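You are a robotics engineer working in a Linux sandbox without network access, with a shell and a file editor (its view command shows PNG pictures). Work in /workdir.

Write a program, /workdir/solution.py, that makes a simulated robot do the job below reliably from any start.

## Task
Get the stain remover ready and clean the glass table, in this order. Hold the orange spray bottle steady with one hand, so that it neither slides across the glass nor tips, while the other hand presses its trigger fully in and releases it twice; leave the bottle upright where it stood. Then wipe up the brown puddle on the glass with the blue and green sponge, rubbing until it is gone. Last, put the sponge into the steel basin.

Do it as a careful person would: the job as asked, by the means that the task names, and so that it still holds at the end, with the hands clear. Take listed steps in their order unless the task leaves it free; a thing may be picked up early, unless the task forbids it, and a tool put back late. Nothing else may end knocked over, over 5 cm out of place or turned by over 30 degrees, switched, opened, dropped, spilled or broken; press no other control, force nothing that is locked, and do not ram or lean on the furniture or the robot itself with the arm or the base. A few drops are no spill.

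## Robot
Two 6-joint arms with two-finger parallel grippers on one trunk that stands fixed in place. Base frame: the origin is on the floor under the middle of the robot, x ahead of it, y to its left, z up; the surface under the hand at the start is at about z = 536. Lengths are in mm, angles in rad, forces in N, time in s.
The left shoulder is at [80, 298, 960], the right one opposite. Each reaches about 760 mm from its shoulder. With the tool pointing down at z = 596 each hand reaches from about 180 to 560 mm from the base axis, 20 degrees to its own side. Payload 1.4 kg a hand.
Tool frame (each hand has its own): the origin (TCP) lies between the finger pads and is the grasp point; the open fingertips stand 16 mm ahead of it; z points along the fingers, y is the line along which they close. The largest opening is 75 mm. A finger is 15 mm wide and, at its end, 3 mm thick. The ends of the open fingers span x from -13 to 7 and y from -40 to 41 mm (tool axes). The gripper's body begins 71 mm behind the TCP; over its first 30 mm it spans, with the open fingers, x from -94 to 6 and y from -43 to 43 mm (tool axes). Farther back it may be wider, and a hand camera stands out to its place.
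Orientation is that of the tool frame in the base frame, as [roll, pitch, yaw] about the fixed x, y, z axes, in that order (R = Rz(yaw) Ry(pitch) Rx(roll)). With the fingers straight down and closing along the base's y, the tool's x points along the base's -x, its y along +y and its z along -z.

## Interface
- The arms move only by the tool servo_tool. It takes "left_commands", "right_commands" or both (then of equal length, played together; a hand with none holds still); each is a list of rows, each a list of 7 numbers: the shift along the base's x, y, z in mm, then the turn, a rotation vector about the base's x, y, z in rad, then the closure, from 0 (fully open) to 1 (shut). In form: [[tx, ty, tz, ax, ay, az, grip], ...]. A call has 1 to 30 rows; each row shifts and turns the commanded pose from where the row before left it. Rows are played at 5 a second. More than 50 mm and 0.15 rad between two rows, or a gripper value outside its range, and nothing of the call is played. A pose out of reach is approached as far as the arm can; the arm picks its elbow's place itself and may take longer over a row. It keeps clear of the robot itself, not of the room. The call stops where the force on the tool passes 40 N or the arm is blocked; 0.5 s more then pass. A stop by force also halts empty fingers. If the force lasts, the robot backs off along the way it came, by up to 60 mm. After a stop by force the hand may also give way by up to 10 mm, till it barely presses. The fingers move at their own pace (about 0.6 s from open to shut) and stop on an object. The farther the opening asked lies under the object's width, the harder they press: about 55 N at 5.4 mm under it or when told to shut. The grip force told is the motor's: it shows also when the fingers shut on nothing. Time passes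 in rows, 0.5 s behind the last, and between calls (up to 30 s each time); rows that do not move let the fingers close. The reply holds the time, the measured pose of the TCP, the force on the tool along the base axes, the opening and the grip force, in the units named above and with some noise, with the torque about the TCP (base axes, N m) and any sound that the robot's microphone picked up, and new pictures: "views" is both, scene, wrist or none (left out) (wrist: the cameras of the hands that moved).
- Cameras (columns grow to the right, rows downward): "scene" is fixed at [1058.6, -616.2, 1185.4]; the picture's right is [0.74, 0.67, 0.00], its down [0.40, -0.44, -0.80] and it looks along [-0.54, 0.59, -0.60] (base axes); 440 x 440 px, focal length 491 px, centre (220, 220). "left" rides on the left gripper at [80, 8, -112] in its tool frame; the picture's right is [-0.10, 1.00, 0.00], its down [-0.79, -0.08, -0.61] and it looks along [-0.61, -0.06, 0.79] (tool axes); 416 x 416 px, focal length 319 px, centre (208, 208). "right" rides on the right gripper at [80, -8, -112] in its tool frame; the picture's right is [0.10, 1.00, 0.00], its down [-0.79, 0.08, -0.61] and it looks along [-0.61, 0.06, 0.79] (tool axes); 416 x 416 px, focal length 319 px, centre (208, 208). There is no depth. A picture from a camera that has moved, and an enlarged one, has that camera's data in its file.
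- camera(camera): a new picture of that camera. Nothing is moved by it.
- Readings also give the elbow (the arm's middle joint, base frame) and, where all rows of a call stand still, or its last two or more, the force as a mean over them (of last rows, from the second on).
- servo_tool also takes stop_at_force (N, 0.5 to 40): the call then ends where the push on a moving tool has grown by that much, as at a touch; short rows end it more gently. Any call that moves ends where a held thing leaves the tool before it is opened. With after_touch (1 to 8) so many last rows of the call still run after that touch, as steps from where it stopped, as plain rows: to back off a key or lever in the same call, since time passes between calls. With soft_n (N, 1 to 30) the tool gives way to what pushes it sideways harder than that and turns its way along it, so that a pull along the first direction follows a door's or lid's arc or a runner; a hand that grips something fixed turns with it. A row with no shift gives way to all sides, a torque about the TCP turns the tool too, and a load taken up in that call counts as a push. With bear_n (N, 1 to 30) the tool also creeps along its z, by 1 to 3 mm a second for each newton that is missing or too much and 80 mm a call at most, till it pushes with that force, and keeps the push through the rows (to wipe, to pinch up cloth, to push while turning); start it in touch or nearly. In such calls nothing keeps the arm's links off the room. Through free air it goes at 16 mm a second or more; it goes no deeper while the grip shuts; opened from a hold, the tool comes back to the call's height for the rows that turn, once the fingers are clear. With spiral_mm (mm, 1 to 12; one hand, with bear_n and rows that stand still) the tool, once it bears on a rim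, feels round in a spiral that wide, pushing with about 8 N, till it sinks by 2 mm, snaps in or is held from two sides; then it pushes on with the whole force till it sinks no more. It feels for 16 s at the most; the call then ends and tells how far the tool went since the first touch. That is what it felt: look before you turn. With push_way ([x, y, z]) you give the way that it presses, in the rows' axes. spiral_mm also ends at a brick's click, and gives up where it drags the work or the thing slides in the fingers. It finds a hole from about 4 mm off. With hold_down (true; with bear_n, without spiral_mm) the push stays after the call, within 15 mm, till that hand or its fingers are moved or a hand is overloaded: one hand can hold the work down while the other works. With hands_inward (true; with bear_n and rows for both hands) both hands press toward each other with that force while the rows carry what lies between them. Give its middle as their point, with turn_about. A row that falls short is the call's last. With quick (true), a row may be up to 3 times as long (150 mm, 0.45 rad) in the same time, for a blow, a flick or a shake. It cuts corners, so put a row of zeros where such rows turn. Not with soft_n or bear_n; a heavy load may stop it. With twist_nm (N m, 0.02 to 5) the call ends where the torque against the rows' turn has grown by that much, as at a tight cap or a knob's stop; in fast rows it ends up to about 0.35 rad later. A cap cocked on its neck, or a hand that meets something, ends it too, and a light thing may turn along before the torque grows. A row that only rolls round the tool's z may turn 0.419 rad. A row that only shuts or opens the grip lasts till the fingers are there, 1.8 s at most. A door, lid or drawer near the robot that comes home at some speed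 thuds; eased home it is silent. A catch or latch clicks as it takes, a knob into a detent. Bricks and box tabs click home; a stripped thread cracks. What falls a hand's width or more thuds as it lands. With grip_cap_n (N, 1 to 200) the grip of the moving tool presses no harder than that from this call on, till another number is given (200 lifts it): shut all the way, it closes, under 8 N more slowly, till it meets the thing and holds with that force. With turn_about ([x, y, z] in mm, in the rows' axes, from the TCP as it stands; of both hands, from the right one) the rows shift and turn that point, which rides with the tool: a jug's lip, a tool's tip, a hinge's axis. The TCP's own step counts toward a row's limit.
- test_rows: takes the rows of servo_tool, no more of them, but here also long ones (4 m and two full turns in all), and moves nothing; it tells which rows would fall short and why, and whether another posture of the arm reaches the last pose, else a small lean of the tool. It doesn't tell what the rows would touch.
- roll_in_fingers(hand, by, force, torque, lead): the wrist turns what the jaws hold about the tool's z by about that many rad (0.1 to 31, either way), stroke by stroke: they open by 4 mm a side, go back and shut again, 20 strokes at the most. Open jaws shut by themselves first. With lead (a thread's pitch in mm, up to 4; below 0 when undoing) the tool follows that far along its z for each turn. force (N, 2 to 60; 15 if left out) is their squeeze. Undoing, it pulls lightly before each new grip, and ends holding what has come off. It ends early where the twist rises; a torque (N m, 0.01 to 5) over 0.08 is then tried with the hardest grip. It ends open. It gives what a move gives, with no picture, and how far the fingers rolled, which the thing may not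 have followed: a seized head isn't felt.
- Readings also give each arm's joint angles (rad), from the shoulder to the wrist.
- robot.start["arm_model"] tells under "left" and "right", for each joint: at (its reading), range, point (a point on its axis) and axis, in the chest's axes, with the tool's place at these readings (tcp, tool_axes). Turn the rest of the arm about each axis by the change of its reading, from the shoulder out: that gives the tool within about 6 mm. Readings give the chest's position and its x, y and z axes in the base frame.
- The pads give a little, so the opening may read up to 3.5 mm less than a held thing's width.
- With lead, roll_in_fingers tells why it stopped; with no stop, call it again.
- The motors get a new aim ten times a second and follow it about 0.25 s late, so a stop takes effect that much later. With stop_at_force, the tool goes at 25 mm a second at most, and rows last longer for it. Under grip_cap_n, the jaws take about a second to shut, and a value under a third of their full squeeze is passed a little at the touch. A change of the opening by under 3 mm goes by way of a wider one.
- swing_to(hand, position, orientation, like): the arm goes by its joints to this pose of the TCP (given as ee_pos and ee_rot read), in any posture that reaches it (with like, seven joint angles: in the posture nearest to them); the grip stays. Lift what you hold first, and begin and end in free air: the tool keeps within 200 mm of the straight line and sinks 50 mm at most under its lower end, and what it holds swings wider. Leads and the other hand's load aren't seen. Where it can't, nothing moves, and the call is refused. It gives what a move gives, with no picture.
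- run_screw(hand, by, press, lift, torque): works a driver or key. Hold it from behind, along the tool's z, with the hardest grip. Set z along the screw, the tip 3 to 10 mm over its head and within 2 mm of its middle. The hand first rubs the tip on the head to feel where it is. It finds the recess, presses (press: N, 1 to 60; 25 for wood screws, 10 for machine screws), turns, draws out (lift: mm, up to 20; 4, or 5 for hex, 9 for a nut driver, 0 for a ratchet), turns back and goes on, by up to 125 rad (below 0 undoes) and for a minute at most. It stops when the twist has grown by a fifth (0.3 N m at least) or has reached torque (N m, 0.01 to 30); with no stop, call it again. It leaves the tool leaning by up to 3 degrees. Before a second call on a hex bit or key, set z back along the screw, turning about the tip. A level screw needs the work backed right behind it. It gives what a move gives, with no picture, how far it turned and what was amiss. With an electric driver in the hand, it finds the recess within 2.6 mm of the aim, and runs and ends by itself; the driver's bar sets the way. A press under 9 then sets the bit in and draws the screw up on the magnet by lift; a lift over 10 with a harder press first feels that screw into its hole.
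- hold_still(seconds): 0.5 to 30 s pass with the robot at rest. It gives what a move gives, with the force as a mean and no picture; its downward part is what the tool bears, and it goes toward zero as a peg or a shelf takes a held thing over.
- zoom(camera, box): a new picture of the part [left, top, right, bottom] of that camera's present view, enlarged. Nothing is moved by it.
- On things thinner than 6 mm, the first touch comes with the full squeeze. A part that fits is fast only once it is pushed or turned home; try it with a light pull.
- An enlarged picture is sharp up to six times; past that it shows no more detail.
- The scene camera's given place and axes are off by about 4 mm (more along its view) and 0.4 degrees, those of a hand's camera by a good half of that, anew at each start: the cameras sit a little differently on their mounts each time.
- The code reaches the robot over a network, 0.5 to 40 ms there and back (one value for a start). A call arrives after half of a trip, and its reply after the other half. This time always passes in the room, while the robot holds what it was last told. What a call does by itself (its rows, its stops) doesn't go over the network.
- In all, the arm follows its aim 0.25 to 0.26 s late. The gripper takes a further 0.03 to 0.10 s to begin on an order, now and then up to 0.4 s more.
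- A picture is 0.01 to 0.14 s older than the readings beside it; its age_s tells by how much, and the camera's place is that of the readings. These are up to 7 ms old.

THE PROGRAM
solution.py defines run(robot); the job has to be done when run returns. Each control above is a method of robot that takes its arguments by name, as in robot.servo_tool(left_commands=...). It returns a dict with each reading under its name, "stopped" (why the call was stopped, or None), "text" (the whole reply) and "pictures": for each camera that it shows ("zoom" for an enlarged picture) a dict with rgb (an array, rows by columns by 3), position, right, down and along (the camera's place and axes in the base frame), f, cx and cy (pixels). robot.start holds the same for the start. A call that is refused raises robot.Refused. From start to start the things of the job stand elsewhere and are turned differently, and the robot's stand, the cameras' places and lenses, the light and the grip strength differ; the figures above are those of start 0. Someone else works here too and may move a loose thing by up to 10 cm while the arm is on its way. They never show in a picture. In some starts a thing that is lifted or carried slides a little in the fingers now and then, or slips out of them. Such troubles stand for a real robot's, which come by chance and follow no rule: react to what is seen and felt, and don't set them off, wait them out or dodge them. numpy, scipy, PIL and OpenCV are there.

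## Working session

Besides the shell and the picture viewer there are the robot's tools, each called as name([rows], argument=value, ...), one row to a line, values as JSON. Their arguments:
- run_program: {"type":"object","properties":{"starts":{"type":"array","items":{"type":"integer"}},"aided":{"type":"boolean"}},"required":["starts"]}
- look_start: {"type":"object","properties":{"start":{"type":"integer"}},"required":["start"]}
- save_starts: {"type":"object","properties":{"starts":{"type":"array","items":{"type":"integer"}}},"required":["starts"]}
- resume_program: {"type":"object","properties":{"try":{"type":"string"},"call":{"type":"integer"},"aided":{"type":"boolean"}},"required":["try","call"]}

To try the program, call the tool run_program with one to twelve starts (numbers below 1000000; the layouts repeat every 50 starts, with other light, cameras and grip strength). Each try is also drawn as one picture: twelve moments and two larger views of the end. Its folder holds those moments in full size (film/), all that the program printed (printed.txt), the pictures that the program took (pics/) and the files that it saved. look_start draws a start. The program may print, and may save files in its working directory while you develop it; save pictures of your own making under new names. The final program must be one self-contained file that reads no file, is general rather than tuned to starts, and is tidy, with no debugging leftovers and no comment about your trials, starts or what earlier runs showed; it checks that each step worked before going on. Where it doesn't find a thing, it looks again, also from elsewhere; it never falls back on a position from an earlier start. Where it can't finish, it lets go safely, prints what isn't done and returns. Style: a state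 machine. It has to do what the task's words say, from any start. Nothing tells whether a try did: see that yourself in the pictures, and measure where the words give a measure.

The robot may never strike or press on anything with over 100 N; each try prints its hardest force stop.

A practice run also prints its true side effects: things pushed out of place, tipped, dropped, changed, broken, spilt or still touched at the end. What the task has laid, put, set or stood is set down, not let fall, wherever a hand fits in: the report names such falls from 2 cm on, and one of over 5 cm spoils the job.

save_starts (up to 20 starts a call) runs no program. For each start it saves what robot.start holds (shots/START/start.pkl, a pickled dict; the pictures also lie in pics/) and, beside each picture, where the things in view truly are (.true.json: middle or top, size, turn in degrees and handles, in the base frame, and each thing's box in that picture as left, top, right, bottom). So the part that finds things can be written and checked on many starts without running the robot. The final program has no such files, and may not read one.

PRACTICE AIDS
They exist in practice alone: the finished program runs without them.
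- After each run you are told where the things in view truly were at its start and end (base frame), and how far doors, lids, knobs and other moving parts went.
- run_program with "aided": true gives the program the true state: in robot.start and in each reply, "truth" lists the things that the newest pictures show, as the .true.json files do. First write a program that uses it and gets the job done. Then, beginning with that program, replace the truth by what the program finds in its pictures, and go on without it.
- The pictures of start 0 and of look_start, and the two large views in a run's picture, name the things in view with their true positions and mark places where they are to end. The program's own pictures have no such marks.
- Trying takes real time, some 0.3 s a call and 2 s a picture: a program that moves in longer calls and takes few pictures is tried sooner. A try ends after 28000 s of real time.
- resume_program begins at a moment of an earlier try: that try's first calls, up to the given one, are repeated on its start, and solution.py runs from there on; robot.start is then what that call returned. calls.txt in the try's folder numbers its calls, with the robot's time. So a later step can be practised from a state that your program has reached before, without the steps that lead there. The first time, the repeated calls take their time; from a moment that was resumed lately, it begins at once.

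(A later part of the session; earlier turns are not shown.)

```bash
cd /workdir; cat src/70_job.py
```

```text
# --------------------------------------------------------------------------- the job

class State(enum.Enum):
    SURVEY = "finding the things"
    AIM = "bringing both hands to the bottle"
    HOLD = "taking hold of the bottle"
    PINCH = "reaching for the trigger"
    PUMP = "working the trigger"
    RELEASE = "letting go of the bottle"
    FIND_PUDDLE = "finding the puddle"
    PICK = "picking up the sponge"
    WIPE = "wiping"
    HAND_OVER = "setting the sponge down for the other hand"
    INSPECT = "looking for remains"
    STOW = "putting the sponge into the basin"
    VERIFY = "checking the result"
    DONE = "done"


class Job:
    """Each state checks its own work and names the next. After a setback the hands let go and survey anew."""

    PRESSES, MOST_WIPES, MOST_VISITS, MOST_SETBACKS = 2, 5, 20, 5

    def __init__(self, robot):
        self.rig = Rig(robot)
        self.scout = Scout(self.rig)
        self.retreats, self.attempts = {}, {}
        self.holder = self.presser = self.hold = self.pinch = self.bottle_seen = None
        self.carrier = self.picked_at = self.region = self.stains = None
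        self.presses = self.wipes = 0
        self.bottle_stayed, self.rubbed, self.stowed = True, False, False

    def run(self):
        steps = {State.SURVEY: self.survey, State.AIM: self.aim, State.HOLD: self.take_hold,
                 State.PINCH: self.reach_trigger, State.PUMP: self.pump, State.RELEASE: self.release,
                 State.FIND_PUDDLE: self.find_puddle, State.PICK: self.pick, State.WIPE: self.wipe,
                 State.HAND_OVER: self.hand_over, State.INSPECT: self.inspect, State.STOW: self.stow,
                 State.VERIFY: self.verify}
        state, visits, setbacks = State.SURVEY, collections.Counter(), collections.Counter()
        while state is not State.DONE and visits[state] < self.MOST_VISITS and setbacks[state] < self.MOST_SETBACKS:
            visits[state] += 1
            try:
                state = steps[state]()
            except Setback as setback:
                print(f"Setback while {state.value}: {setback}")
                setbacks[state] += 1
                self.recover()
                state = State.SURVEY
        self.let_go()
        self.report()

    def recover(self):
        """Notes the grasps that were tried, so that others come first next time, and takes the hands away."""
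        for hand in [*self.attempts]:
            hand.tried.append(self.attempts.pop(hand))
        with contextlib.suppress(Setback):
            self.scout.glance()
        self.let_go()

    def report(self):
        aims = {"the trigger is not pressed twice": self.presses == self.PRESSES,
                "the bottle has not stayed in its place": self.bottle_stayed,
                "the puddle is not gone": self.stains is not None and not len(self.stains),
                "the sponge is not in the basin": self.stowed}
        missed = [text for text, met in aims.items() if not met]
        print("Not done: " + "; ".join(missed) + "." if missed else "The job is done.")

    # ---- moves that several states share

    def come_near(self, hand, thing, grasp, spared=()):
        """Brings the hand to where it sees the whole thing, clear of the spared balls, and corrects it by that.

        Tells whether the thing has kept its place; if the scene camera shows it elsewhere, that place is noted.
        """
        tool, obstacles = thing.place @ grasp.tool, self.scout.obstacles()
        self.attempts[hand] = tool
        crowd = np.vstack([obstacles, self.rig.other(hand).balls(), *spared])
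        ways = reachable(hand, viewpoints(hand, thing, tool), pose(), 0, OPEN, crowd, least_room=0.03, least_gap=4)
        hand.travel_to_first([way.grasp.tool for way in ways], obstacles)
        sighted = self.scout.sight_again(thing)
        if sighted and thing.offset(sighted.place) > 15:
            thing.place = sighted.place
            return False
        seen = hand.recognise(thing.shape, thing.place)
        if not sighted:
            self.check_place(hand, thing, seen, 35)
        hand.correct(seen, thing.place)
        return True

    def come_before(self, hand, tool):
        self.attempts[hand] = tool
        hand.travel(backed(tool, 55), self.scout.obstacles())

    def home_in(self, hand, thing, grasp, standoffs, leeway):
        """Steers the open hand onto the grasp by its camera, and gives the place at which it sees the thing."""
        tool = thing.place @ grasp.tool
        self.come_before(hand, tool)
        self.retreats[hand] = -55 * tool[:3, 2]
        seen = hand.recognise(thing.shape, thing.place)
        self.check_place(hand, thing, seen, 18)
        for standoff in (*standoffs, 0):
            hand.glide(backed(seen @ grasp.tool, standoff), 8, tolerance=1.0 + 0.02 * standoff)
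            seen = hand.recognise(thing.shape, seen, roughly=False)
        return hand.settle(thing.shape, seen, grasp.tool, leeway)

    def set_down(self, hand, tool):
        """Lowers the sponge till it bears at this tool pose, opens the hand and lifts that clear."""
        shape, grasp = hand.load.shape, hand.load.grasp
        hand.glide(raised(tool, 10))
        hand.glide(raised(tool, -4), 4, touching=True)
        self.scout.sponge = Thing(shape, tool @ np.linalg.inv(grasp))
        self.back_off(hand)
        self.scout.park(hand)

    def back_off(self, hand):
        """Opens the hand and draws it back from what it is at."""
        hand.load = None
        if hand in self.retreats:
            retreat = self.retreats.pop(hand)
            hand.rest()
            hand.set_jaws(OPEN)
            hand.withdraw(retreat)

    def let_go(self):
        """Sets down what is held and takes the hands away, the one that came last first; parks the upper first."""
        for hand in [*reversed(self.retreats)]:
            with contextlib.suppress(Setback):
                if hand.load and hand.holds():
                    hand.withdraw(20 * UP)
                    hand.travel(raised(self.picked_at, LIFT), self.scout.obstacles())
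                    self.set_down(hand, self.picked_at)
            with contextlib.suppress(Setback):
                if hand.load and hand.holds():
                    hand.glide(raised(hand.tool, self.picked_at[2, 3] - hand.tool[2, 3]), 4, touching=True)
            with contextlib.suppress(Setback):
                self.back_off(hand)
        for hand in 2 * sorted(self.rig.hands, key=lambda hand: -apply(hand.tool, Arm.WRIST)[2]):
            with contextlib.suppress(Setback):
                self.scout.park(hand)

    def check_place(self, hand, thing, seen, leeway):
        """Checks that the hand sees the thing near its place; with each attempt the arm itself may be farther off."""
        if thing.offset(levelled(seen, hand.tool[:3, 3])) > leeway + 4 * len(hand.tried):
            raise Setback("the thing has been moved")

    def check_grip(self, hand):
        if not hand.holds():
            raise Setback(f"the sponge is not in the {hand.name} hand")

    # ---- states

    def survey(self):
        for hand in self.rig.hands:
            self.scout.park(hand)
        self.scout.find_bottle()
        self.scout.find_basin()
        self.scout.find_sponge()
        if self.presses < self.PRESSES:
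            return State.AIM
        return State.FIND_PUDDLE if self.region is None else State.INSPECT if self.rubbed else State.PICK

    def aim(self):
        """Shares out the work and brings both hands near, the pressing one first, since the other may bar its way."""
        self.let_go()
        bottle, obstacles = self.scout.bottle, self.scout.obstacles(but=self.scout.bottle)
        plans = [(holder, presser, *plan) for holder, presser in itertools.permutations(self.rig.hands)
                 for plan in plan_pumping(holder, presser, bottle.place, obstacles)]
        if not plans:
            raise Setback("the hands do not both reach the bottle")
        self.holder, self.presser, self.hold, self.pinch, _ = max(plans, key=last)
        way_in = (bottle.place @ self.hold.grasp.tool)[:3, 2]
        approach = [self.hold.balls - [*back * way_in, 0] for back in (0, 35, 70)]
        for hand, grasp, spared in ((self.presser, self.pinch, approach), (self.holder, self.hold.grasp, [])):
            if not self.come_near(hand, bottle, grasp, spared):
                return State.AIM
        return State.HOLD

    def take_hold(self):
        """Refines the plan for the arms as they truly lie, grips the spray head and presses the bottle down."""
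        hand, bottle, waiting = self.holder, self.scout.bottle, self.presser.balls()
        plans = plan_pumping(hand, self.presser, bottle.place, self.scout.obstacles(but=bottle))
        plans = [(hold, pinch, score - 3 * angle(hold.grasp.tool, self.hold.grasp.tool) -
                  3 * angle(pinch.tool, self.pinch.tool))
                 for hold, pinch, score in plans if gaps(hold.balls, waiting).min() > 10]
        self.hold, self.pinch, _ = max(plans, key=last, default=(self.hold, self.pinch, 0))
        hand.correct(self.home_in(hand, bottle, self.hold.grasp, (40,), HOLD_LEEWAY), bottle.place)
        hand.rest()
        hand.set_jaws(0, force=50)
        self.check_hold()
        hand.bear_down(bottle.middle, 12)
        del self.attempts[hand]
        return State.PINCH

    def check_hold(self):
        if abs(self.holder.opening - HEAD_WIDTH) > 4 or self.holder.squeeze < 10:
            raise Setback("the bottle is not held by its head")

    def choose_pinch(self):
        """The best pinch for the arms as they truly lie, which the pressing hand's camera tells anew."""
        hand, bottle = self.presser, self.scout.bottle
        hand.correct(hand.recognise(BOTTLE, bottle.place), bottle.place)
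        hold = replace(self.hold, balls=self.holder.balls(), read=self.holder.arm.balls(self.holder.q, HEAD_WIDTH))
        options = teamed(hold, pinches_beside(hand, bottle.place, self.scout.obstacles(but=bottle)))
        options.sort(key=lambda option: 3 * angle(option[0].tool, self.pinch.tool) - last(option))
        return next((pinch for pinch, _ in options[:20] if hand.can_enter(bottle.place @ pinch.tool)), self.pinch)

    def reach_trigger(self):
        """Puts the fingers round trigger and neck. The wrist's play differs by posture, so it chooses twice."""
        hand, bottle = self.presser, self.scout.bottle
        self.pinch = self.choose_pinch()
        self.come_before(hand, bottle.place @ self.pinch.tool)
        self.pinch = self.choose_pinch()
        self.bottle_seen = self.home_in(hand, bottle, self.pinch, (40, 22), PINCH_LEEWAY)
        return State.PUMP

    def work_trigger(self, widths, spans):
        """Takes the fingers through these widths, and the hand along as the spans over neck and trigger ask.

        The hand is aimed a little high, since the slanting trigger pushes it down.
        """
        hand, pinch = self.presser, self.pinch
        tools = [shifted(pinch.tool, (span - pinch.released) / 2 * pinch.across + 1.5 * UP) for span in spans]
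        hand.follow([hand.joints_for(self.bottle_seen @ tool) for tool in tools],
                    [closure_for(width) for width in widths], touching=True, lead=0.9, grip_cap_n=28)

    def squeeze_trigger(self):
        """Shuts the fingers in steps of over 3 mm, since the jaws reach a nearer width by way of a wider one.

        They squeeze hard only if they stop early, since that makes them slide down the trigger.
        """
        hand, pinch = self.presser, self.pinch
        hand.set_jaws(pinch.released + 6)
        widths = np.append(np.arange(pinch.released + 1, 34, -5), 30)
        self.work_trigger(widths, np.clip(widths + 1.5, pinch.pressed - 1, pinch.released))
        if hand.opening > pinch.pressed + 0.5:
            hand.set_jaws(30, force=55)

    def ease_trigger(self):
        """Opens the fingers with the hand ahead of them, or the trigger's spring would push the bottle along.

        They pause at the released width, at which the rear finger still keeps the neck in its place.
        """
        pinch = self.pinch
        travel = (pinch.released - pinch.pressed) * np.array([1, 2, 3, 3, 3, 3, 3]) / 3
        spans = np.minimum(pinch.pressed + travel + 4.5, pinch.released + 2)
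        self.work_trigger([30, 30, *self.presser.opening + travel, OPEN],
                          [pinch.pressed + 1, pinch.pressed + 1, *spans, spans[-1]])

    def pump(self):
        hand, pinch = self.presser, self.pinch
        self.check_hold()
        self.squeeze_trigger()
        if hand.opening < 33:
            hand.rest()
            hand.withdraw(self.retreats.pop(hand))
            hand.set_jaws(OPEN)
            raise Setback("the fingers have slipped past the trigger")
        fully_in = hand.squeeze > 18 and hand.opening < pinch.pressed + 3
        self.presses += fully_in
        self.ease_trigger()
        if not fully_in:
            raise Setback("the trigger did not go fully in")
        if hand.opening < pinch.released + 4:
            raise Setback("the trigger is not released")
        if self.presses == self.PRESSES:
            return State.RELEASE
        seen = hand.recognise(BOTTLE, self.bottle_seen, roughly=False)
        self.bottle_seen = hand.settle(BOTTLE, seen, pinch.tool, PINCH_LEEWAY)
        return State.PUMP

    def release(self):
        self.back_off(self.presser)
        self.back_off(self.holder)
        stood = self.scout.bottle.place
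        seen = self.holder.recognise(BOTTLE, stood)
        self.bottle_stayed = distance(seen, stood) < 15 and angle(seen, stood) < 0.2
        self.let_go()
        return State.FIND_PUDDLE if self.bottle_stayed else State.SURVEY

    def find_puddle(self):
        self.region, self.stains = self.scout.find_puddle()
        return State.PICK

    def plan_wipe(self, hand, load, points):
        margin = max(24 - 4 * self.wipes, 10)
        return plan_wipe(hand, load, points, self.scout.obstacles(but=self.scout.sponge), margin)

    def plan_stowing(self, hand, load):
        return plan_stowing(hand, load, self.scout.basin, self.scout.obstacles(but=self.scout.sponge))

    def pick(self):
        sponge, obstacles = self.scout.sponge, self.scout.obstacles(but=self.scout.sponge)
        if len(self.stains) and self.wipes < self.MOST_WIPES:
            then, depths, use = State.WIPE, [DEEP], functools.partial(self.plan_wipe, points=self.stains[::4])
        else:
            then, depths, use = State.STOW, [DEEP, SHALLOW], self.plan_stowing
        plan = plan_pick(self.rig.hands, sponge, obstacles, depths, use)
        if not plan:
            self.wipes += then is State.WIPE
            then, plan = State.HAND_OVER, plan_pick(self.rig.hands, sponge, obstacles, [DEEP], lambda *_: [0])
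        if not plan:
            if not len(self.stains) and self.scout.sponge_is_in_basin():
                return State.VERIFY
            raise Setback("no hand reaches the sponge")
        hand, grasp, _ = plan
        self.scout.park(self.rig.other(hand))
        if not self.come_near(hand, sponge, grasp) or hand.room(sponge.place @ grasp.tool) < 0.03:
            return State.PICK
        seen = self.home_in(hand, sponge, grasp, (35,), SPONGE_LEEWAY)
        hand.rest()
        hand.level_on(seen)
        self.carrier, self.picked_at, self.retreats[hand] = hand, hand.tool, 70 * UP
        hand.set_jaws(held_width(sponge.shape), force=18)
        hand.load, self.scout.sponge = grasp.load, None
        hand.withdraw(LIFT * UP)
        self.check_grip(hand)
        return then

    def wipe(self):
        hand, points = self.carrier, self.stains
        self.scout.glance()
        depth = min(7 + 3 * self.wipes, 14)
        for _ in range(3):
            plan = self.plan_wipe(hand, hand.load, points) if len(points) else None
            if not plan or not plan[1].any():
                break
            tools, covered, _ = plan
            hand.travel(raised(tools[0], LIFT), self.scout.obstacles())
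            hand.glide(raised(tools[0], 8))
            hand.glide(raised(tools[0], -depth), 4, touching=True)
            hand.follow([hand.joints_for(aim) for aim in pressed_down(hand.arm, tools, depth)], touching=True)
            hand.glide(raised(tools[-1], LIFT))
            self.check_grip(hand)
            points = points[~covered]
        self.wipes, self.rubbed = self.wipes + 1, True
        return State.HAND_OVER

    def hand_over(self):
        giver, scout = self.carrier, self.scout
        taker, obstacles = self.rig.other(giver), scout.obstacles()
        takings = list(sponge_grasps(giver.load.shape, leans=[0]))
        takings = [replace(grasp, merit=grasp.merit + last(plan)) for grasp in takings
                   if (plan := self.plan_stowing(taker, grasp.load))] or takings
        wet = Stains.GRID[self.region]
        ground = np.vstack([wet, apply(scout.basin.place, ring(0, 60, 60)), scout.bottle.place[:3, 3],
                            self.picked_at[:3, 3]])
        places = plan_handover(giver, taker, takings, ground, wet, obstacles)
        above = giver.travel_to_first([raised(place @ giver.load.grasp, LIFT) for place in places], obstacles)
        self.check_grip(giver)
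        self.set_down(giver, raised(above, -LIFT))
        scout.find_sponge()
        return State.INSPECT

    def inspect(self):
        self.stains, self.rubbed = self.scout.find_remains(self.region), False
        return State.PICK

    def stow(self):
        hand, scout = self.carrier, self.scout
        basin = scout.basin
        plan = self.plan_stowing(hand, hand.load)
        if not plan:
            raise Setback(f"the {hand.name} hand does not reach into the basin")
        hand.travel(raised(plan[0], OVER_RIM), scout.obstacles())
        self.check_grip(hand)
        scout.glance()
        if distance(scout.basin.place, basin.place) > 15:
            return State.STOW
        self.retreats[hand] = OVER_RIM * UP
        self.set_down(hand, plan[0])
        return State.VERIFY

    def verify(self):
        self.scout.glance()
        self.stowed = self.scout.sponge_is_in_basin()
        if not self.stowed:
            raise Setback("the sponge does not show in the basin")
        return State.DONE


def run(robot):
    Job(robot).run()
```

```bash
cd /workdir; cat src/62_sponge.py src/65_scout.py; cat dev/log.py; cat build.sh
```

```text
# --------------------------------------------------------------------------- plans for the sponge

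SPONGE_STANDOFF, LIFT, OVER_RIM = 45.0, 45.0, BASIN_HEIGHT + 35.0
SPONGE_LEEWAY = (7.0, 4.0, 3.5)
DEEP, SHALLOW = 27.0, 19.0


@dataclass
class Squeeze(Grasp):
    """A grasp on the sponge, and its load once that has settled between the pads; one kind gives one load."""

    load: Load
    kind: tuple


def sponge_grasps(shape, depths=(DEEP,), leans=(0, -8, 8, -15, 15)):
    """Grasps from above across the sponge's width. For more reach they tilt, lean or lie off its middle."""
    tips = np.array(list(itertools.product((-5, 7), (-40, 40), [16])))
    for flip, tilt, back, depth, lean in itertools.product((1, -1), range(-40, 21, 10), (-18, 0, 20), depths, leans):
        upright = turn(np.radians(flip * tilt) * Y) @ tool_axes(-UP, -flip * X)
        axes = turn(np.radians(lean) * X) @ upright
        x, y, _ = axes @ (4, 0, -5) - flip * back * X
        z = shape.size[2] - depth - (tips @ axes.T)[:, 2].min()
        yield Squeeze(pose(axes, (x, y, z)), -abs(tilt) / 12 - abs(lean) / 2 - abs(back) / 12 - (DEEP - depth) / 3,
                      Load(shape, pose(upright, (x, 0, z))), (tilt, back, depth))


def held_width(shape):
    """The opening at which the fingers hold the soft sponge without crushing it."""
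    return 0.585 * shape.size[1]


def zigzag(low, high):
    """Strokes to and fro along y, lane by lane, that take the sponge over this rectangle."""
    inset = min(15.0, (high[0] - low[0]) / 2)
    lanes = np.linspace(low[0] + inset, high[0] - inset, int((high[0] - low[0] - 2 * inset) / 30) + 2)
    stroke = np.linspace(low[1] - 15, high[1] + 15, int((high[1] - low[1] + 30) / 12) + 2)
    return np.array([(x, y, 0) for x in lanes for y in (*stroke, *stroke[::-1])])


def kept_clear(shifts, balls, obstacles, margin):
    """The shifts of these balls, each drawn toward the freest spot near them till it keeps the margin; or None."""
    contacts = (obstacles[None] - balls[:, None] * (1, 1, 1, -1)).reshape(-1, 4)
    contacts = contacts[np.linalg.norm(contacts[:, :3], axis=1) - contacts[:, 3] < 180]

    def room(points):
        return (cdist(points, contacts[:, :3]) - contacts[:, 3]).min(1, initial=np.inf)

    spots = np.vstack([shifts, shifts.mean(0) + ring(0, 60, 60)])
    anchor = spots[room(spots).argmax()]
    steps = anchor + np.linspace(0, 1, 51)[:, None, None] * (shifts - anchor)
    free = np.logical_and.accumulate([room(step) > margin for step in steps]).sum(0)
    return steps[free - 1, np.arange(len(shifts))] if free.all() else None


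def rubbing(shape, track, points):
    """How well the sponge rubs each point along this track in its own axes, from 0 to 1; its edge counts little."""
    inside = (shape.size / 2 - np.abs(points[:, None] - track[1:]))[..., :2].min(2)
    return np.minimum(ramp(inside, 6, 20) @ np.linalg.norm(np.diff(track, axis=0), axis=1) / 50, 1)


def plan_wipe(hand, load, points, obstacles, margin):
    """Tool poses that rub the sponge over these points, which of the points they cover, and a score; or None."""
    plans = []
    for yaw in np.radians(range(0, 360, 15)):
        frame = standing(*points.mean(0)[:2], yaw)
        tool = frame @ load.grasp
        if hand.room(tool) < 0.1:
            continue
        q, local = hand.arm.solve(tool)[0], apply(np.linalg.inv(frame), points)
        balls = hand.arm.balls(q, held_width(load.shape), load.balls - [0, 0, 0, 14])
        shifts = kept_clear(zigzag(local.min(0), local.max(0)) @ frame[:3, :3].T, balls, obstacles, margin)
        if shifts is None:
            continue
        tools = [shifted(tool, shift) for shift in shifts]
        if all(hand.room(raised(tool, height)) > 0.03 for tool in tools[::3] for height in (-15, LIFT)):
            rubbed = rubbing(load.shape, shifts @ frame[:3, :3], local)
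            plans.append((tools, rubbed > 0.5, 300 * rubbed.mean() - abs(q[5])))
    return max(plans, key=last, default=None)


def pressed_down(arm, tools, depth):
    """The aims that bear on the table along these tool poses. Strokes away from the shoulder dig in, so they ease."""
    for before, tool in itertools.pairwise(tools):
        outward = (before - tool)[:3, 3] @ arm.inward(tool) / max(distance(before, tool), 1)
        yield raised(tool, np.interp(outward, (0.3, 0.9), (0, 11)) - depth)


def plan_stowing(hand, load, basin, obstacles):
    """The tool pose that lays the load into the basin, and a score; or None.

    For more reach the load may touch down on one end, or else be let go just over the floor.
    """
    inward = hand.arm.inward(basin.place)
    facing = np.arctan2(inward[1], inward[0]) - heading(load.grasp)
    ways = []
    for yaw, tip in itertools.product((0, -0.2, 0.2), np.radians(range(-45, 21, 5))):
        axes = turn(tip * np.cross(inward, UP)) @ turn((facing + yaw) * UP)
        lowest = (np.vstack(load.shape.solids) @ axes.T)[:, 2].min()
        for offset, height in itertools.product(range(-12, 61, 12), (0, 10, 20)):
            place = pose(axes, offset * inward + (BASIN_FLOOR - lowest + height) * UP)
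            if gaps(placed(place, load.shape.balls), BASIN.balls).min() > 0:
                fall = apply(place, load.shape.middle)[2] - load.shape.middle[2] - BASIN_FLOOR
                ways.append(Grasp(place @ load.grasp, -abs(offset) / 25 - (fall / 7) ** 2 - height / 3))
    options = [(basin.place @ way.grasp.tool, way.score + 0.2 * min(gaps(way.balls, basin.balls).min(), 30))
               for way in reachable(hand, ways, basin.place, 0, OPEN, obstacles, ample_room=0.13)]
    return max((option for option in options if hand.room(raised(option[0], OVER_RIM)) > 0.03),
               key=last, default=None)


def pickings(hand, grasps, sponge, obstacles):
    """The options among these grasps on the sponge, best first. Nothing should hide it from the hand's camera."""
    options = reachable(hand, grasps, sponge.place, SPONGE_STANDOFF, OPEN, obstacles, ample_room=0.18)
    corners, screens = apply(sponge.place, sponge.shape.solids[0][2::5]), obstacles + [0, 0, 0, 10]
    for option in options:
        tools = (backed(sponge.place @ option.grasp.tool, back) for back in (0, SPONGE_STANDOFF))
        option.score -= 12 * sum(1 - unblocked(hand.eye_at(tool)[:3, 3], corners, screens).mean() for tool in tools)
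    return sorted(options, key=lambda option: -option.score)


def plan_pick(hands, sponge, obstacles, depths, plan_use):
    """The hand and grasp that best serve a use, which `plan_use(hand, load)` plans and scores; or None."""
    options = []
    for hand in hands:
        kinds = {}
        for option in pickings(hand, sponge_grasps(sponge.shape, depths), sponge, obstacles):
            kinds.setdefault(option.grasp.kind, option)
        for option in kinds.values():
            use = plan_use(hand, option.grasp.load)
            if use:
                options.append((hand, option.grasp, option.score + last(use)))
    return max(options, key=last, default=None)


def plan_handover(giver, taker, takings, ground, keep_off, obstacles):
    """Places of the sponge, best first, at which the giver can set it down and the taker has one of its takings.

    They lie within the hull of the `ground` points and, if that can be done, away from the `keep_off` points.
    """
    walls = ConvexHull(ground[:, :2]).equations
    spots = level_grid(TABLE_Z, 25.0).reshape(-1, 3)
    spots = spots[(spots[:, :2] @ walls[:, :2].T + walls[:, 2]).max(1) < 0]
    spots = spots[np.max([np.linalg.norm((spots - hand.arm.root)[:, :2], axis=1) for hand in (giver, taker)], 0) < 600]
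    options = []
    for spot, yaw in itertools.product(spots, np.radians(range(0, 360, 20))):
        place = standing(*spot[:2], yaw)
        giving = reachable(giver, [Grasp(giver.load.grasp, 0)], place, LIFT, OPEN, obstacles)
        sponge = Thing(giver.load.shape, place)
        if giving and gaps(sponge.balls, obstacles).min() > 30:
            taking = pickings(taker, takings, sponge, obstacles)
            if taking:
                apart = np.linalg.norm(keep_off - spot, axis=1).min()
                options.append((place, giving[0].score + taking[0].score + min(apart, 70) / 8))
    return [place for place, _ in sorted(options, key=last, reverse=True)]


# --------------------------------------------------------------------------- keeping track of the things

class Scout:
    """Finds the things with the scene camera or, where that fails, with a hand's, and keeps their places."""

    UNKNOWN = np.array([[450.0, 0.0, TABLE_Z + 235 - 5000, 5000.0]])
    LOOKOUTS = 5

    def __init__(self, rig):
        self.rig = rig
        self.bottle = self.basin = self.sponge = None
        self.parking = {hand: self.parking_for(hand.arm) for hand in rig.hands}

    def parking_for(self, arm):
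        """The tool pose above the things at which the arm hides the least from the scene camera."""
        points = np.vstack([WORK_AREA, WORK_AREA[np.abs(WORK_AREA[:, 1]) < 220] + 180 * UP])

        def merit(tool):
            q, room = arm.solve(tool)
            balls = arm.balls(q)
            is_free = room > 0.1 and clearances(balls, self.UNKNOWN).min() > 20
            return is_free, round(unblocked(self.rig.camera.origin, points, balls).mean(), 2)

        spots = itertools.product((330, 380, 280), (330, 430, 230, 130), (900, 1000))
        return max((pointing_down((x, y * arm.side, z)) for x, y, z in spots), key=merit)

    def things(self, but=None):
        return [thing for thing in (self.bottle, self.basin, self.sponge) if thing and thing is not but]

    def obstacles(self, but=None):
        """Balls over the things; till bottle and basin are found, one that covers all that may stand there."""
        return np.vstack([thing.balls for thing in self.things(but)]) if self.bottle and self.basin else self.UNKNOWN

    def park(self, hand):
        if distance(hand.reported, self.parking[hand]) > 30:
            hand.travel(hand.truly(self.parking[hand]), self.obstacles())

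    def without(self, things, view):
        for thing in filter(None, things):
            view.hide(thing.place, thing.shape.solids, 6 / max(view.depth(thing.middle), 100))
        return view

    def lookouts(self, points):
        """Hands and tool poses above the things, with scores for how many of the points their cameras show."""
        points = points[::len(points) // 80 + 1]
        screens = [thing.balls for thing in self.things()]
        for hand, x, y, yaw, tilt in itertools.product(self.rig.hands, range(240, 561, 80), range(-400, 401, 80),
                                                       (-0.7, 0, 0.7), (-0.3, 0, 0.3)):
            azimuth = np.arctan2(y - hand.arm.root[1], x - hand.arm.root[0])
            tool = pointing_down((x, y, TABLE_Z + 300), azimuth + yaw) @ pose(turn(tilt * Y))
            if hand.room(tool) > 0.1 and not any(distance(tool, old) < 100 for old in hand.tried[-2:]):
                balls = np.vstack([hand.arm.balls(hand.arm.solve(tool)[0]), self.rig.other(hand).balls()])
                hand.camera.place = hand.eye_at(tool)
                score = hand.camera.would_show(points, np.vstack([balls, *screens])).mean()
                if self.bottle:
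                    score *= 1 + hand.camera.would_show(self.bottle.balls[:, :3], balls).mean() ** 4
                yield hand, tool, score - 0.03 * (abs(yaw) + abs(tilt))

    def look_over(self, points):
        """A hand's view of these points. Where the bottle shows in it, that tells how the camera truly lies."""
        lookouts = sorted(self.lookouts(points), key=last, reverse=True)
        hand = lookouts[0][0]
        tools = [tool for owner, tool, _ in lookouts if owner is hand]
        hand.tried.append(hand.travel_to_first(tools, self.obstacles()))
        view = hand.look()
        if self.bottle:
            with contextlib.suppress(Setback):
                hand.correct(hand.recognise(BOTTLE, self.bottle.place, view), self.bottle.place)
                view.place = hand.eye_at(hand.tool)
        self.park(hand)
        return view

    def search(self, name, sight, screens):
        """What `sight` finds in the scene view, or else in hand views of the parts that were not seen yet."""
        unseen = WORK_AREA
        for attempt in range(1 + self.LOOKOUTS):
            view = self.without(screens, self.look_over(unseen) if attempt else self.rig.look())
            thing = sight(view)
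            if thing:
                return thing
            unseen = unseen[~view.shows(unseen)]
            unseen = unseen if len(unseen) > 2 else WORK_AREA
        raise Setback(f"the {name} is not to be seen")

    def sight(self, shapes, view, screens):
        """The thing of one of these shapes that the view shows, or None."""
        fits = [(None, 0.68)]
        for spot in likely_spots(shapes[0], view):
            close = view
            if view.fixed:
                close = self.without(screens, self.rig.look(spot + shapes[0].middle, 70 + shapes[0].size.max() / 2))
            fits += [fit_on_table(shape, close, spot) for shape in shapes]
            if max(map(last, fits)) > 0.8:
                break
        return max(fits, key=last)[0]

    def sight_bottle(self, view):
        return self.sight([BOTTLE], view, [])

    def sight_sponge(self, view):
        return self.sight(SPONGES, view, [self.bottle])

    def sight_basin(self, view):
        """The basin that the view shows, or None. Far from its last place it has to show more plainly."""
        basin, score = find_rim(view)
        if view.fixed:
            basin, score = find_rim(self.without([self.bottle], self.rig.look(basin.middle, 190)))
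        is_far = self.basin is not None and distance(basin.place, self.basin.place) > 130
        return basin if score > (0.6 if is_far else 0.47) else None

    def sight_again(self, thing):
        screens = [] if thing is self.bottle else [self.bottle]
        return self.sight([thing.shape], self.without(screens, self.rig.look()), screens)

    def find_bottle(self):
        self.bottle = self.search("bottle", self.sight_bottle, [])

    def find_basin(self):
        self.basin = self.search("basin", self.sight_basin, [self.bottle])

    def find_sponge(self):
        self.sponge = self.search("sponge", self.sight_sponge, [self.bottle])

    def glance(self):
        """Follows bottle and basin, as far as the scene camera sees them, in case someone has moved them."""
        view = self.rig.look()
        self.bottle = self.sight_bottle(view) or self.bottle
        self.basin = self.sight_basin(self.without([self.bottle], view)) or self.basin

    def find_puddle(self):
        """The table's cells around the puddle, and its points."""
        stains = Stains()
        stains.add(self.without(self.things(), self.rig.look()))
        patch, whole = stains.puddle()
        if patch is not None:
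            closer = Stains()
            closer.add(self.without(self.things(), self.rig.look(Stains.GRID[patch].mean(0), 170)))
            stains = closer if closer.puddle()[1] else stains
        for _ in range(self.LOOKOUTS):
            patch, whole = stains.puddle()
            if whole:
                break
            near = np.linalg.norm(Stains.GRID - self.bottle.place[:3, 3], axis=2) < 330
            wanted = ~stains.seen & (near if patch is None else stains.widened(patch, 90))
            stains.add(self.without(self.things(), self.look_over(Stains.GRID[wanted if wanted.any() else near])))
        patch, whole = stains.puddle()
        if patch is None:
            raise Setback("the puddle is not to be seen")
        region = stains.widened(patch, 14)
        return region, stains.remains(region)

    def find_remains(self, region):
        """The points of the region that are still brown."""
        stains = Stains()
        stains.add(self.without(self.things(), self.rig.look(Stains.GRID[region].mean(0), 170)))
        covered = np.any([cdist(Stains.GRID[region], thing.balls[:, :3]).min(1) < 45 for thing in self.things()], 0)
        for _ in range(2):
            unseen = ~stains.seen[region] & ~covered
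            if unseen.mean() > 0.01:
                stains.add(self.without(self.things(), self.look_over(Stains.GRID[region][unseen])))
        return stains.remains(region)

    def sponge_is_in_basin(self):
        return (shows_sponge_in(self.basin, self.rig.look(self.basin.middle, 190)) or
                shows_sponge_in(self.basin, self.look_over(apply(self.basin.place, ring(30, 50, 50)))))




# ---- DEV LOGGING
import time as _t
np.set_printoptions(suppress=True,precision=1,linewidth=220)
_T={};_N=[0];_TRACK=[False];_print=print;_LOG=[]
def print(*a,**k):
    with open('log.txt','a') as f: _print(*a,file=f)
    if not str(a[0]).startswith((' ','[')): _print(*a)
def _truth():
    T=_T;o={}
    if 'small spray bottle' in T:
        b=T['small spray bottle'];B=standing(*b['centre'][:2],np.radians(b['yaw']+180));o['bottle']=shifted(B,-8.3*B[:3,0])
    if 'sponge' in T:
        k=np.array(T['sponge']['corners']);e=max((k[1]-k[0],k[2]-k[1]),key=lambda e:np.linalg.norm(e[:2]));o['sponge']=raised(standing(*T['sponge']['centre'][:2],np.arctan2(e[1],e[0])),T['sponge']['centre'][2]-552)
    if 'steel basin' in T: o['basin']=standing(*T['steel basin']['centre'][:2],0)
    return o
_call=Rig.call
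def call(self,control,**a):
    _N[0]+=1
    r=_call(self,control,**a)
    for t in r.get('truth') or []: _T[t['name']]=t
    if r.get('stopped'): print('   ! call',_N[0],r['stopped'][:150])
    for l in r['text'].split('\n'):
        if 'short' in l or (a.get('bear_n') and not re.match(r'(left|right)_|chest|time|\w+ joints',l)): print('   ! text',_N[0],control,l[:220])
    if _TRACK[0] and control=='servo_tool' and self.robot.start.get('truth'):
        h=self.left if 'left_commands' in a else self.right
        if _TRACK[0](h):
            for t in self.robot.camera(camera=h.name).get('truth') or []: _T[t['name']]=t
            b=_T['small spray bottle'];n=h.name
            print(f"       ~{_N[0]} {n} rows{len(a[n+'_commands'])} B{b['centre']} {b['yaw']} {b['tilt']} trig{_T.get('small spray bottle trigger',{}).get('now')} open{h.opening} {h.squeeze} L{r['left_ee_pos']} {r['left_contact_force']} R{r['right_ee_pos']} {r['right_contact_force']}")
    if control=='servo_tool':
        for n in('left','right'):
            if n+'_commands' in a:
                rows=np.array(a[n+'_commands'])
                with open('moves.txt','a') as f: _print(_N[0],n,len(rows),'sum',rows[:,:3].sum(0),np.degrees(rows[:,3:6].sum(0)),'from',getattr(self,n).command[:3,3],'pos',r[n+'_ee_pos'],'rot',r[n+'_ee_rot'],'q',r[n+'_joint angles'],'F',r[n+'_contact_force'],r[n+'_opening'],r[n+'_grip_force'],r['stopped'] or '',file=f)
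        if r.get('stopped') and 'left the tool' not in r['stopped']: self.robot.camera(camera='scene')
    if r.get('sound'): print('   ! sound',_N[0],r['sound'])
    return r
Rig.call=call
def _wrap(name):
    f=getattr(Job,name)
    def g(self,*a,**k):
        print(f"[{_N[0]}] t={self.rig.reading['time']:.0f} {name}",flush=True)
        try: return f(self,*a,**k)
        finally:
            T=_truth();row=''
            for n in('bottle','basin','sponge'):
                th=getattr(self.scout,n)
                if th and n in T and name in('survey','release','hand_over','stow','verify','take_hold'): row+=f" {n} {th.place[:2,3]} err{(th.place-T[n])[:2,3]} {np.degrees((heading(th.place)-heading(T[n])+th.shape.period/2)%th.shape.period-th.shape.period/2):.0f}d"
            b=_T.get('small spray bottle')
            if b and name in('survey','take_hold','reach_trigger','pump','release','wipe','verify'): row+=f" B{b['centre']} {b['yaw']} {b['tilt']}"
            if name=='take_hold' and self.holder: row+=f" holder {self.holder.name} {self.holder.opening} {self.holder.squeeze}"
            if name in('find_puddle','inspect') and self.stains is not None: row+=f" stains {len(self.stains)*4} {self.stains.mean(0) if len(self.stains) else ''}"
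            if name in('pick','wipe') and self.carrier: row+=f" {self.carrier.name} {self.carrier.opening} {self.carrier.squeeze} shift{self.carrier.shift} twist{np.degrees(Rotation.from_matrix(self.carrier.twist).as_rotvec())}"
            if row: print('  ',row)
    setattr(Job,name,g)
for n in 'survey aim take_hold reach_trigger pump release find_puddle pick wipe hand_over inspect stow verify'.split(): _wrap(n)
import pickle as _pk
_fit=fit_shape;_F=[];_R=[]
def fit_shape(*a,**k):
    r=_fit(*a,**k)
    if a[0].girths: _F.append((r,a[0],a[1]))
    return r
_rec=Hand.recognise
def recognise(self,shape,guess,view=None,roughly=True):
    _F.clear()
    try: return _rec(self,shape,guess,view,roughly)
    finally:
        if _F:
            (p,f),sh,v=max(_F,key=lambda r:r[0][1]);T=_truth().get('bottle' if shape is BOTTLE else 'sponge')
            print(f"     [{_N[0]}] see {self.name} {shape.tint} {[round(r[0][1],2) for r in _F]} c{cover(sh,v,p):.2f} d{apply(p,sh.middle)-apply(guess,sh.middle)} r{np.degrees(turn_between(guess,p))} rel{(np.linalg.inv(p)@self.tool)[:3,3]} sh{self.shift} tw{np.degrees(Rotation.from_matrix(self.twist).as_rotvec())}")
            _pk.dump(dict(colour=v.colour.astype(np.uint8),seen=v.seen>0,place=v.place,focal=v.focal,centre=v.centre,guess=guess,fit=p,score=f,tint=shape.tint,roughly=roughly,tool=self.tool,reported=self.reported,q=self.q,truth=T,hand=self.name),open(f'see_{_N[0]:03d}.pkl','wb'))
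Hand.recognise=recognise
_fot=fit_on_table
def fit_on_table(shape,view,spot):
    r=_fot(shape,view,spot);print(f"     [{_N[0]}] fit {shape.tint} {shape.size[2]:.0f} {'scene' if view.fixed else 'hand'} {r[0].place[:2,3]} {r[1]:.2f}");return r
_fr=find_rim
def find_rim(view):
    r=_fr(view);print(f"     [{_N[0]}] rim {r[0].place[:2,3]} {r[1]:.2f}");return r
_wt=Job.work_trigger
def work_trigger(self,*w):
    _wt(self,*w)
    if self.rig.robot.start.get('truth') and not _TRACK[0]: self.rig.call('camera',camera='scene')
    print('     trigger',self.presser.opening,self.presser.squeeze,round(self.pinch.released,1),round(self.pinch.pressed,1),_T.get('small spray bottle trigger',{}).get('now'),_T.get('small spray bottle',{}).get('centre'))
Job.work_trigger=work_trigger
_lo=Scout.look_over
def look_over(self,p):
    print('     lookout for',len(p),'points');return _lo(self,p)
Scout.look_over=look_over
_sj=Hand.set_jaws
def set_jaws(self,o,force=None):
    tr=getattr(self,'_rel',None)
    _sj(self,o,force)
Hand.set_jaws=set_jaws
_sd=Job.set_down
def set_down(self,hand,tool):
    g=hand.load.grasp;P=tool@np.linalg.inv(g)
    if self.rig.robot.start.get('truth'):
        self.rig.call('camera',camera=hand.name);print('     held sponge: believed',apply(hand.tool@np.linalg.inv(g),(0,0,16)),'true',_T['sponge']['centre'])
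    print('     set down at',apply(P,(0,0,16)),'tip',round(np.degrees(np.arccos(min(1,P[2,2])))),'gap',round(gaps(hand.arm.balls(hand.arm.solve(tool)[0]),self.scout.basin.balls).min()))
    _sd(self,hand,tool)
Job.set_down=set_down
_pw=Job.plan_wipe
def _plan_wipe(self,hand,load,points):
    r=_pw(self,hand,load,points)
    if hand.load and r: print('     wipe plan',len(points),'covered',round(r[1].mean(),3),'rows',len(r[0]))
    return r
Job.plan_wipe=_plan_wipe

def _desc(p):
    a=p.across*(1,-np.sign(p.tool[1,2]),1);z=p.tool[:3,2]*(1,-np.sign(p.tool[1,2]),1)
    M=np.column_stack([a,-z,np.cross(a,-z)]);r,sl,sw=Rotation.from_matrix(M).as_euler('yxz',degrees=True);r,sw=-r,-sw
    m=-45/(p.merit+abs(r)/12+(sw/15)**2+abs(sl)/30)
    return f"({np.sign(p.tool[2,0]):+.0f},{sl:3.0f},{sw:3.0f},{r:3.0f}) m{m:4.1f}"
_hi=Job.home_in
def home_in(self,hand,thing,grasp,*a,**k):
    T=thing.place@grasp.tool
    print('     home',hand.name,grasp.tool[:3,3],'z',grasp.tool[:3,2].round(2).tolist(),_desc(grasp) if isinstance(grasp,Pinch) else '',f"room{hand.room(T):.2f} gap{gaps(hand.arm.balls(hand.arm.solve(T)[0]),self.rig.other(hand).balls()).min():.0f}")
    seen=_hi(self,hand,thing,grasp,*a,**k)
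    print('     miss',apply(np.linalg.inv(seen@grasp.tool),hand.tool[:3,3]),np.degrees(turn_between(seen@grasp.tool,hand.tool)))
    return seen
Job.home_in=home_in
_fo=Hand.follow
def follow(self,path,closures=None,touching=False,**k):
    if not(self.load and touching and len(path)>12 and self.rig.robot.start.get('truth') and _WIPETRACK): return _fo(self,path,closures,touching,**k)
    for i in range(0,len(path),4):
        _fo(self,path[i:i+4],None,True,**k);self.rig.look(_truth()['bottle'][:3,3]+140*UP,170)
        P=self.tool@np.linalg.inv(self.load.grasp);T=_truth();b=_T['small spray bottle']
        sb=Thing(self.load.shape,T['sponge']);d=cdist(apply(T['sponge'],np.vstack([ring(10,47,31.7,8,64)])),apply(T['bottle'],ring(10,40.8,25.9,2.6,64))).min()
        e=T['sponge'][:3,3]-P[:3,3]
        print(f"       wipe err base{e} own{P[:3,:3].T@e} yaw{np.degrees((heading(T['sponge'])-heading(P)+np.pi/2)%np.pi-np.pi/2):.0f} dist {d:.0f} [{_N[0]}] handgap {(g:=gaps(placed(T['bottle'],BOTTLE.balls),np.delete(self.balls(),range(26,26+len(self.load.balls)),0)+[*e,0])).min():.0f}#{g.argmin()} B{b['centre']} {b['yaw']} F{self.rig.reading[self.name+'_contact_force']}")
Hand.follow=follow
_WIPETRACK=False
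#!/bin/bash
cd /workdir; cat "$@" > solution.py; python3 -m py_compile solution.py
```

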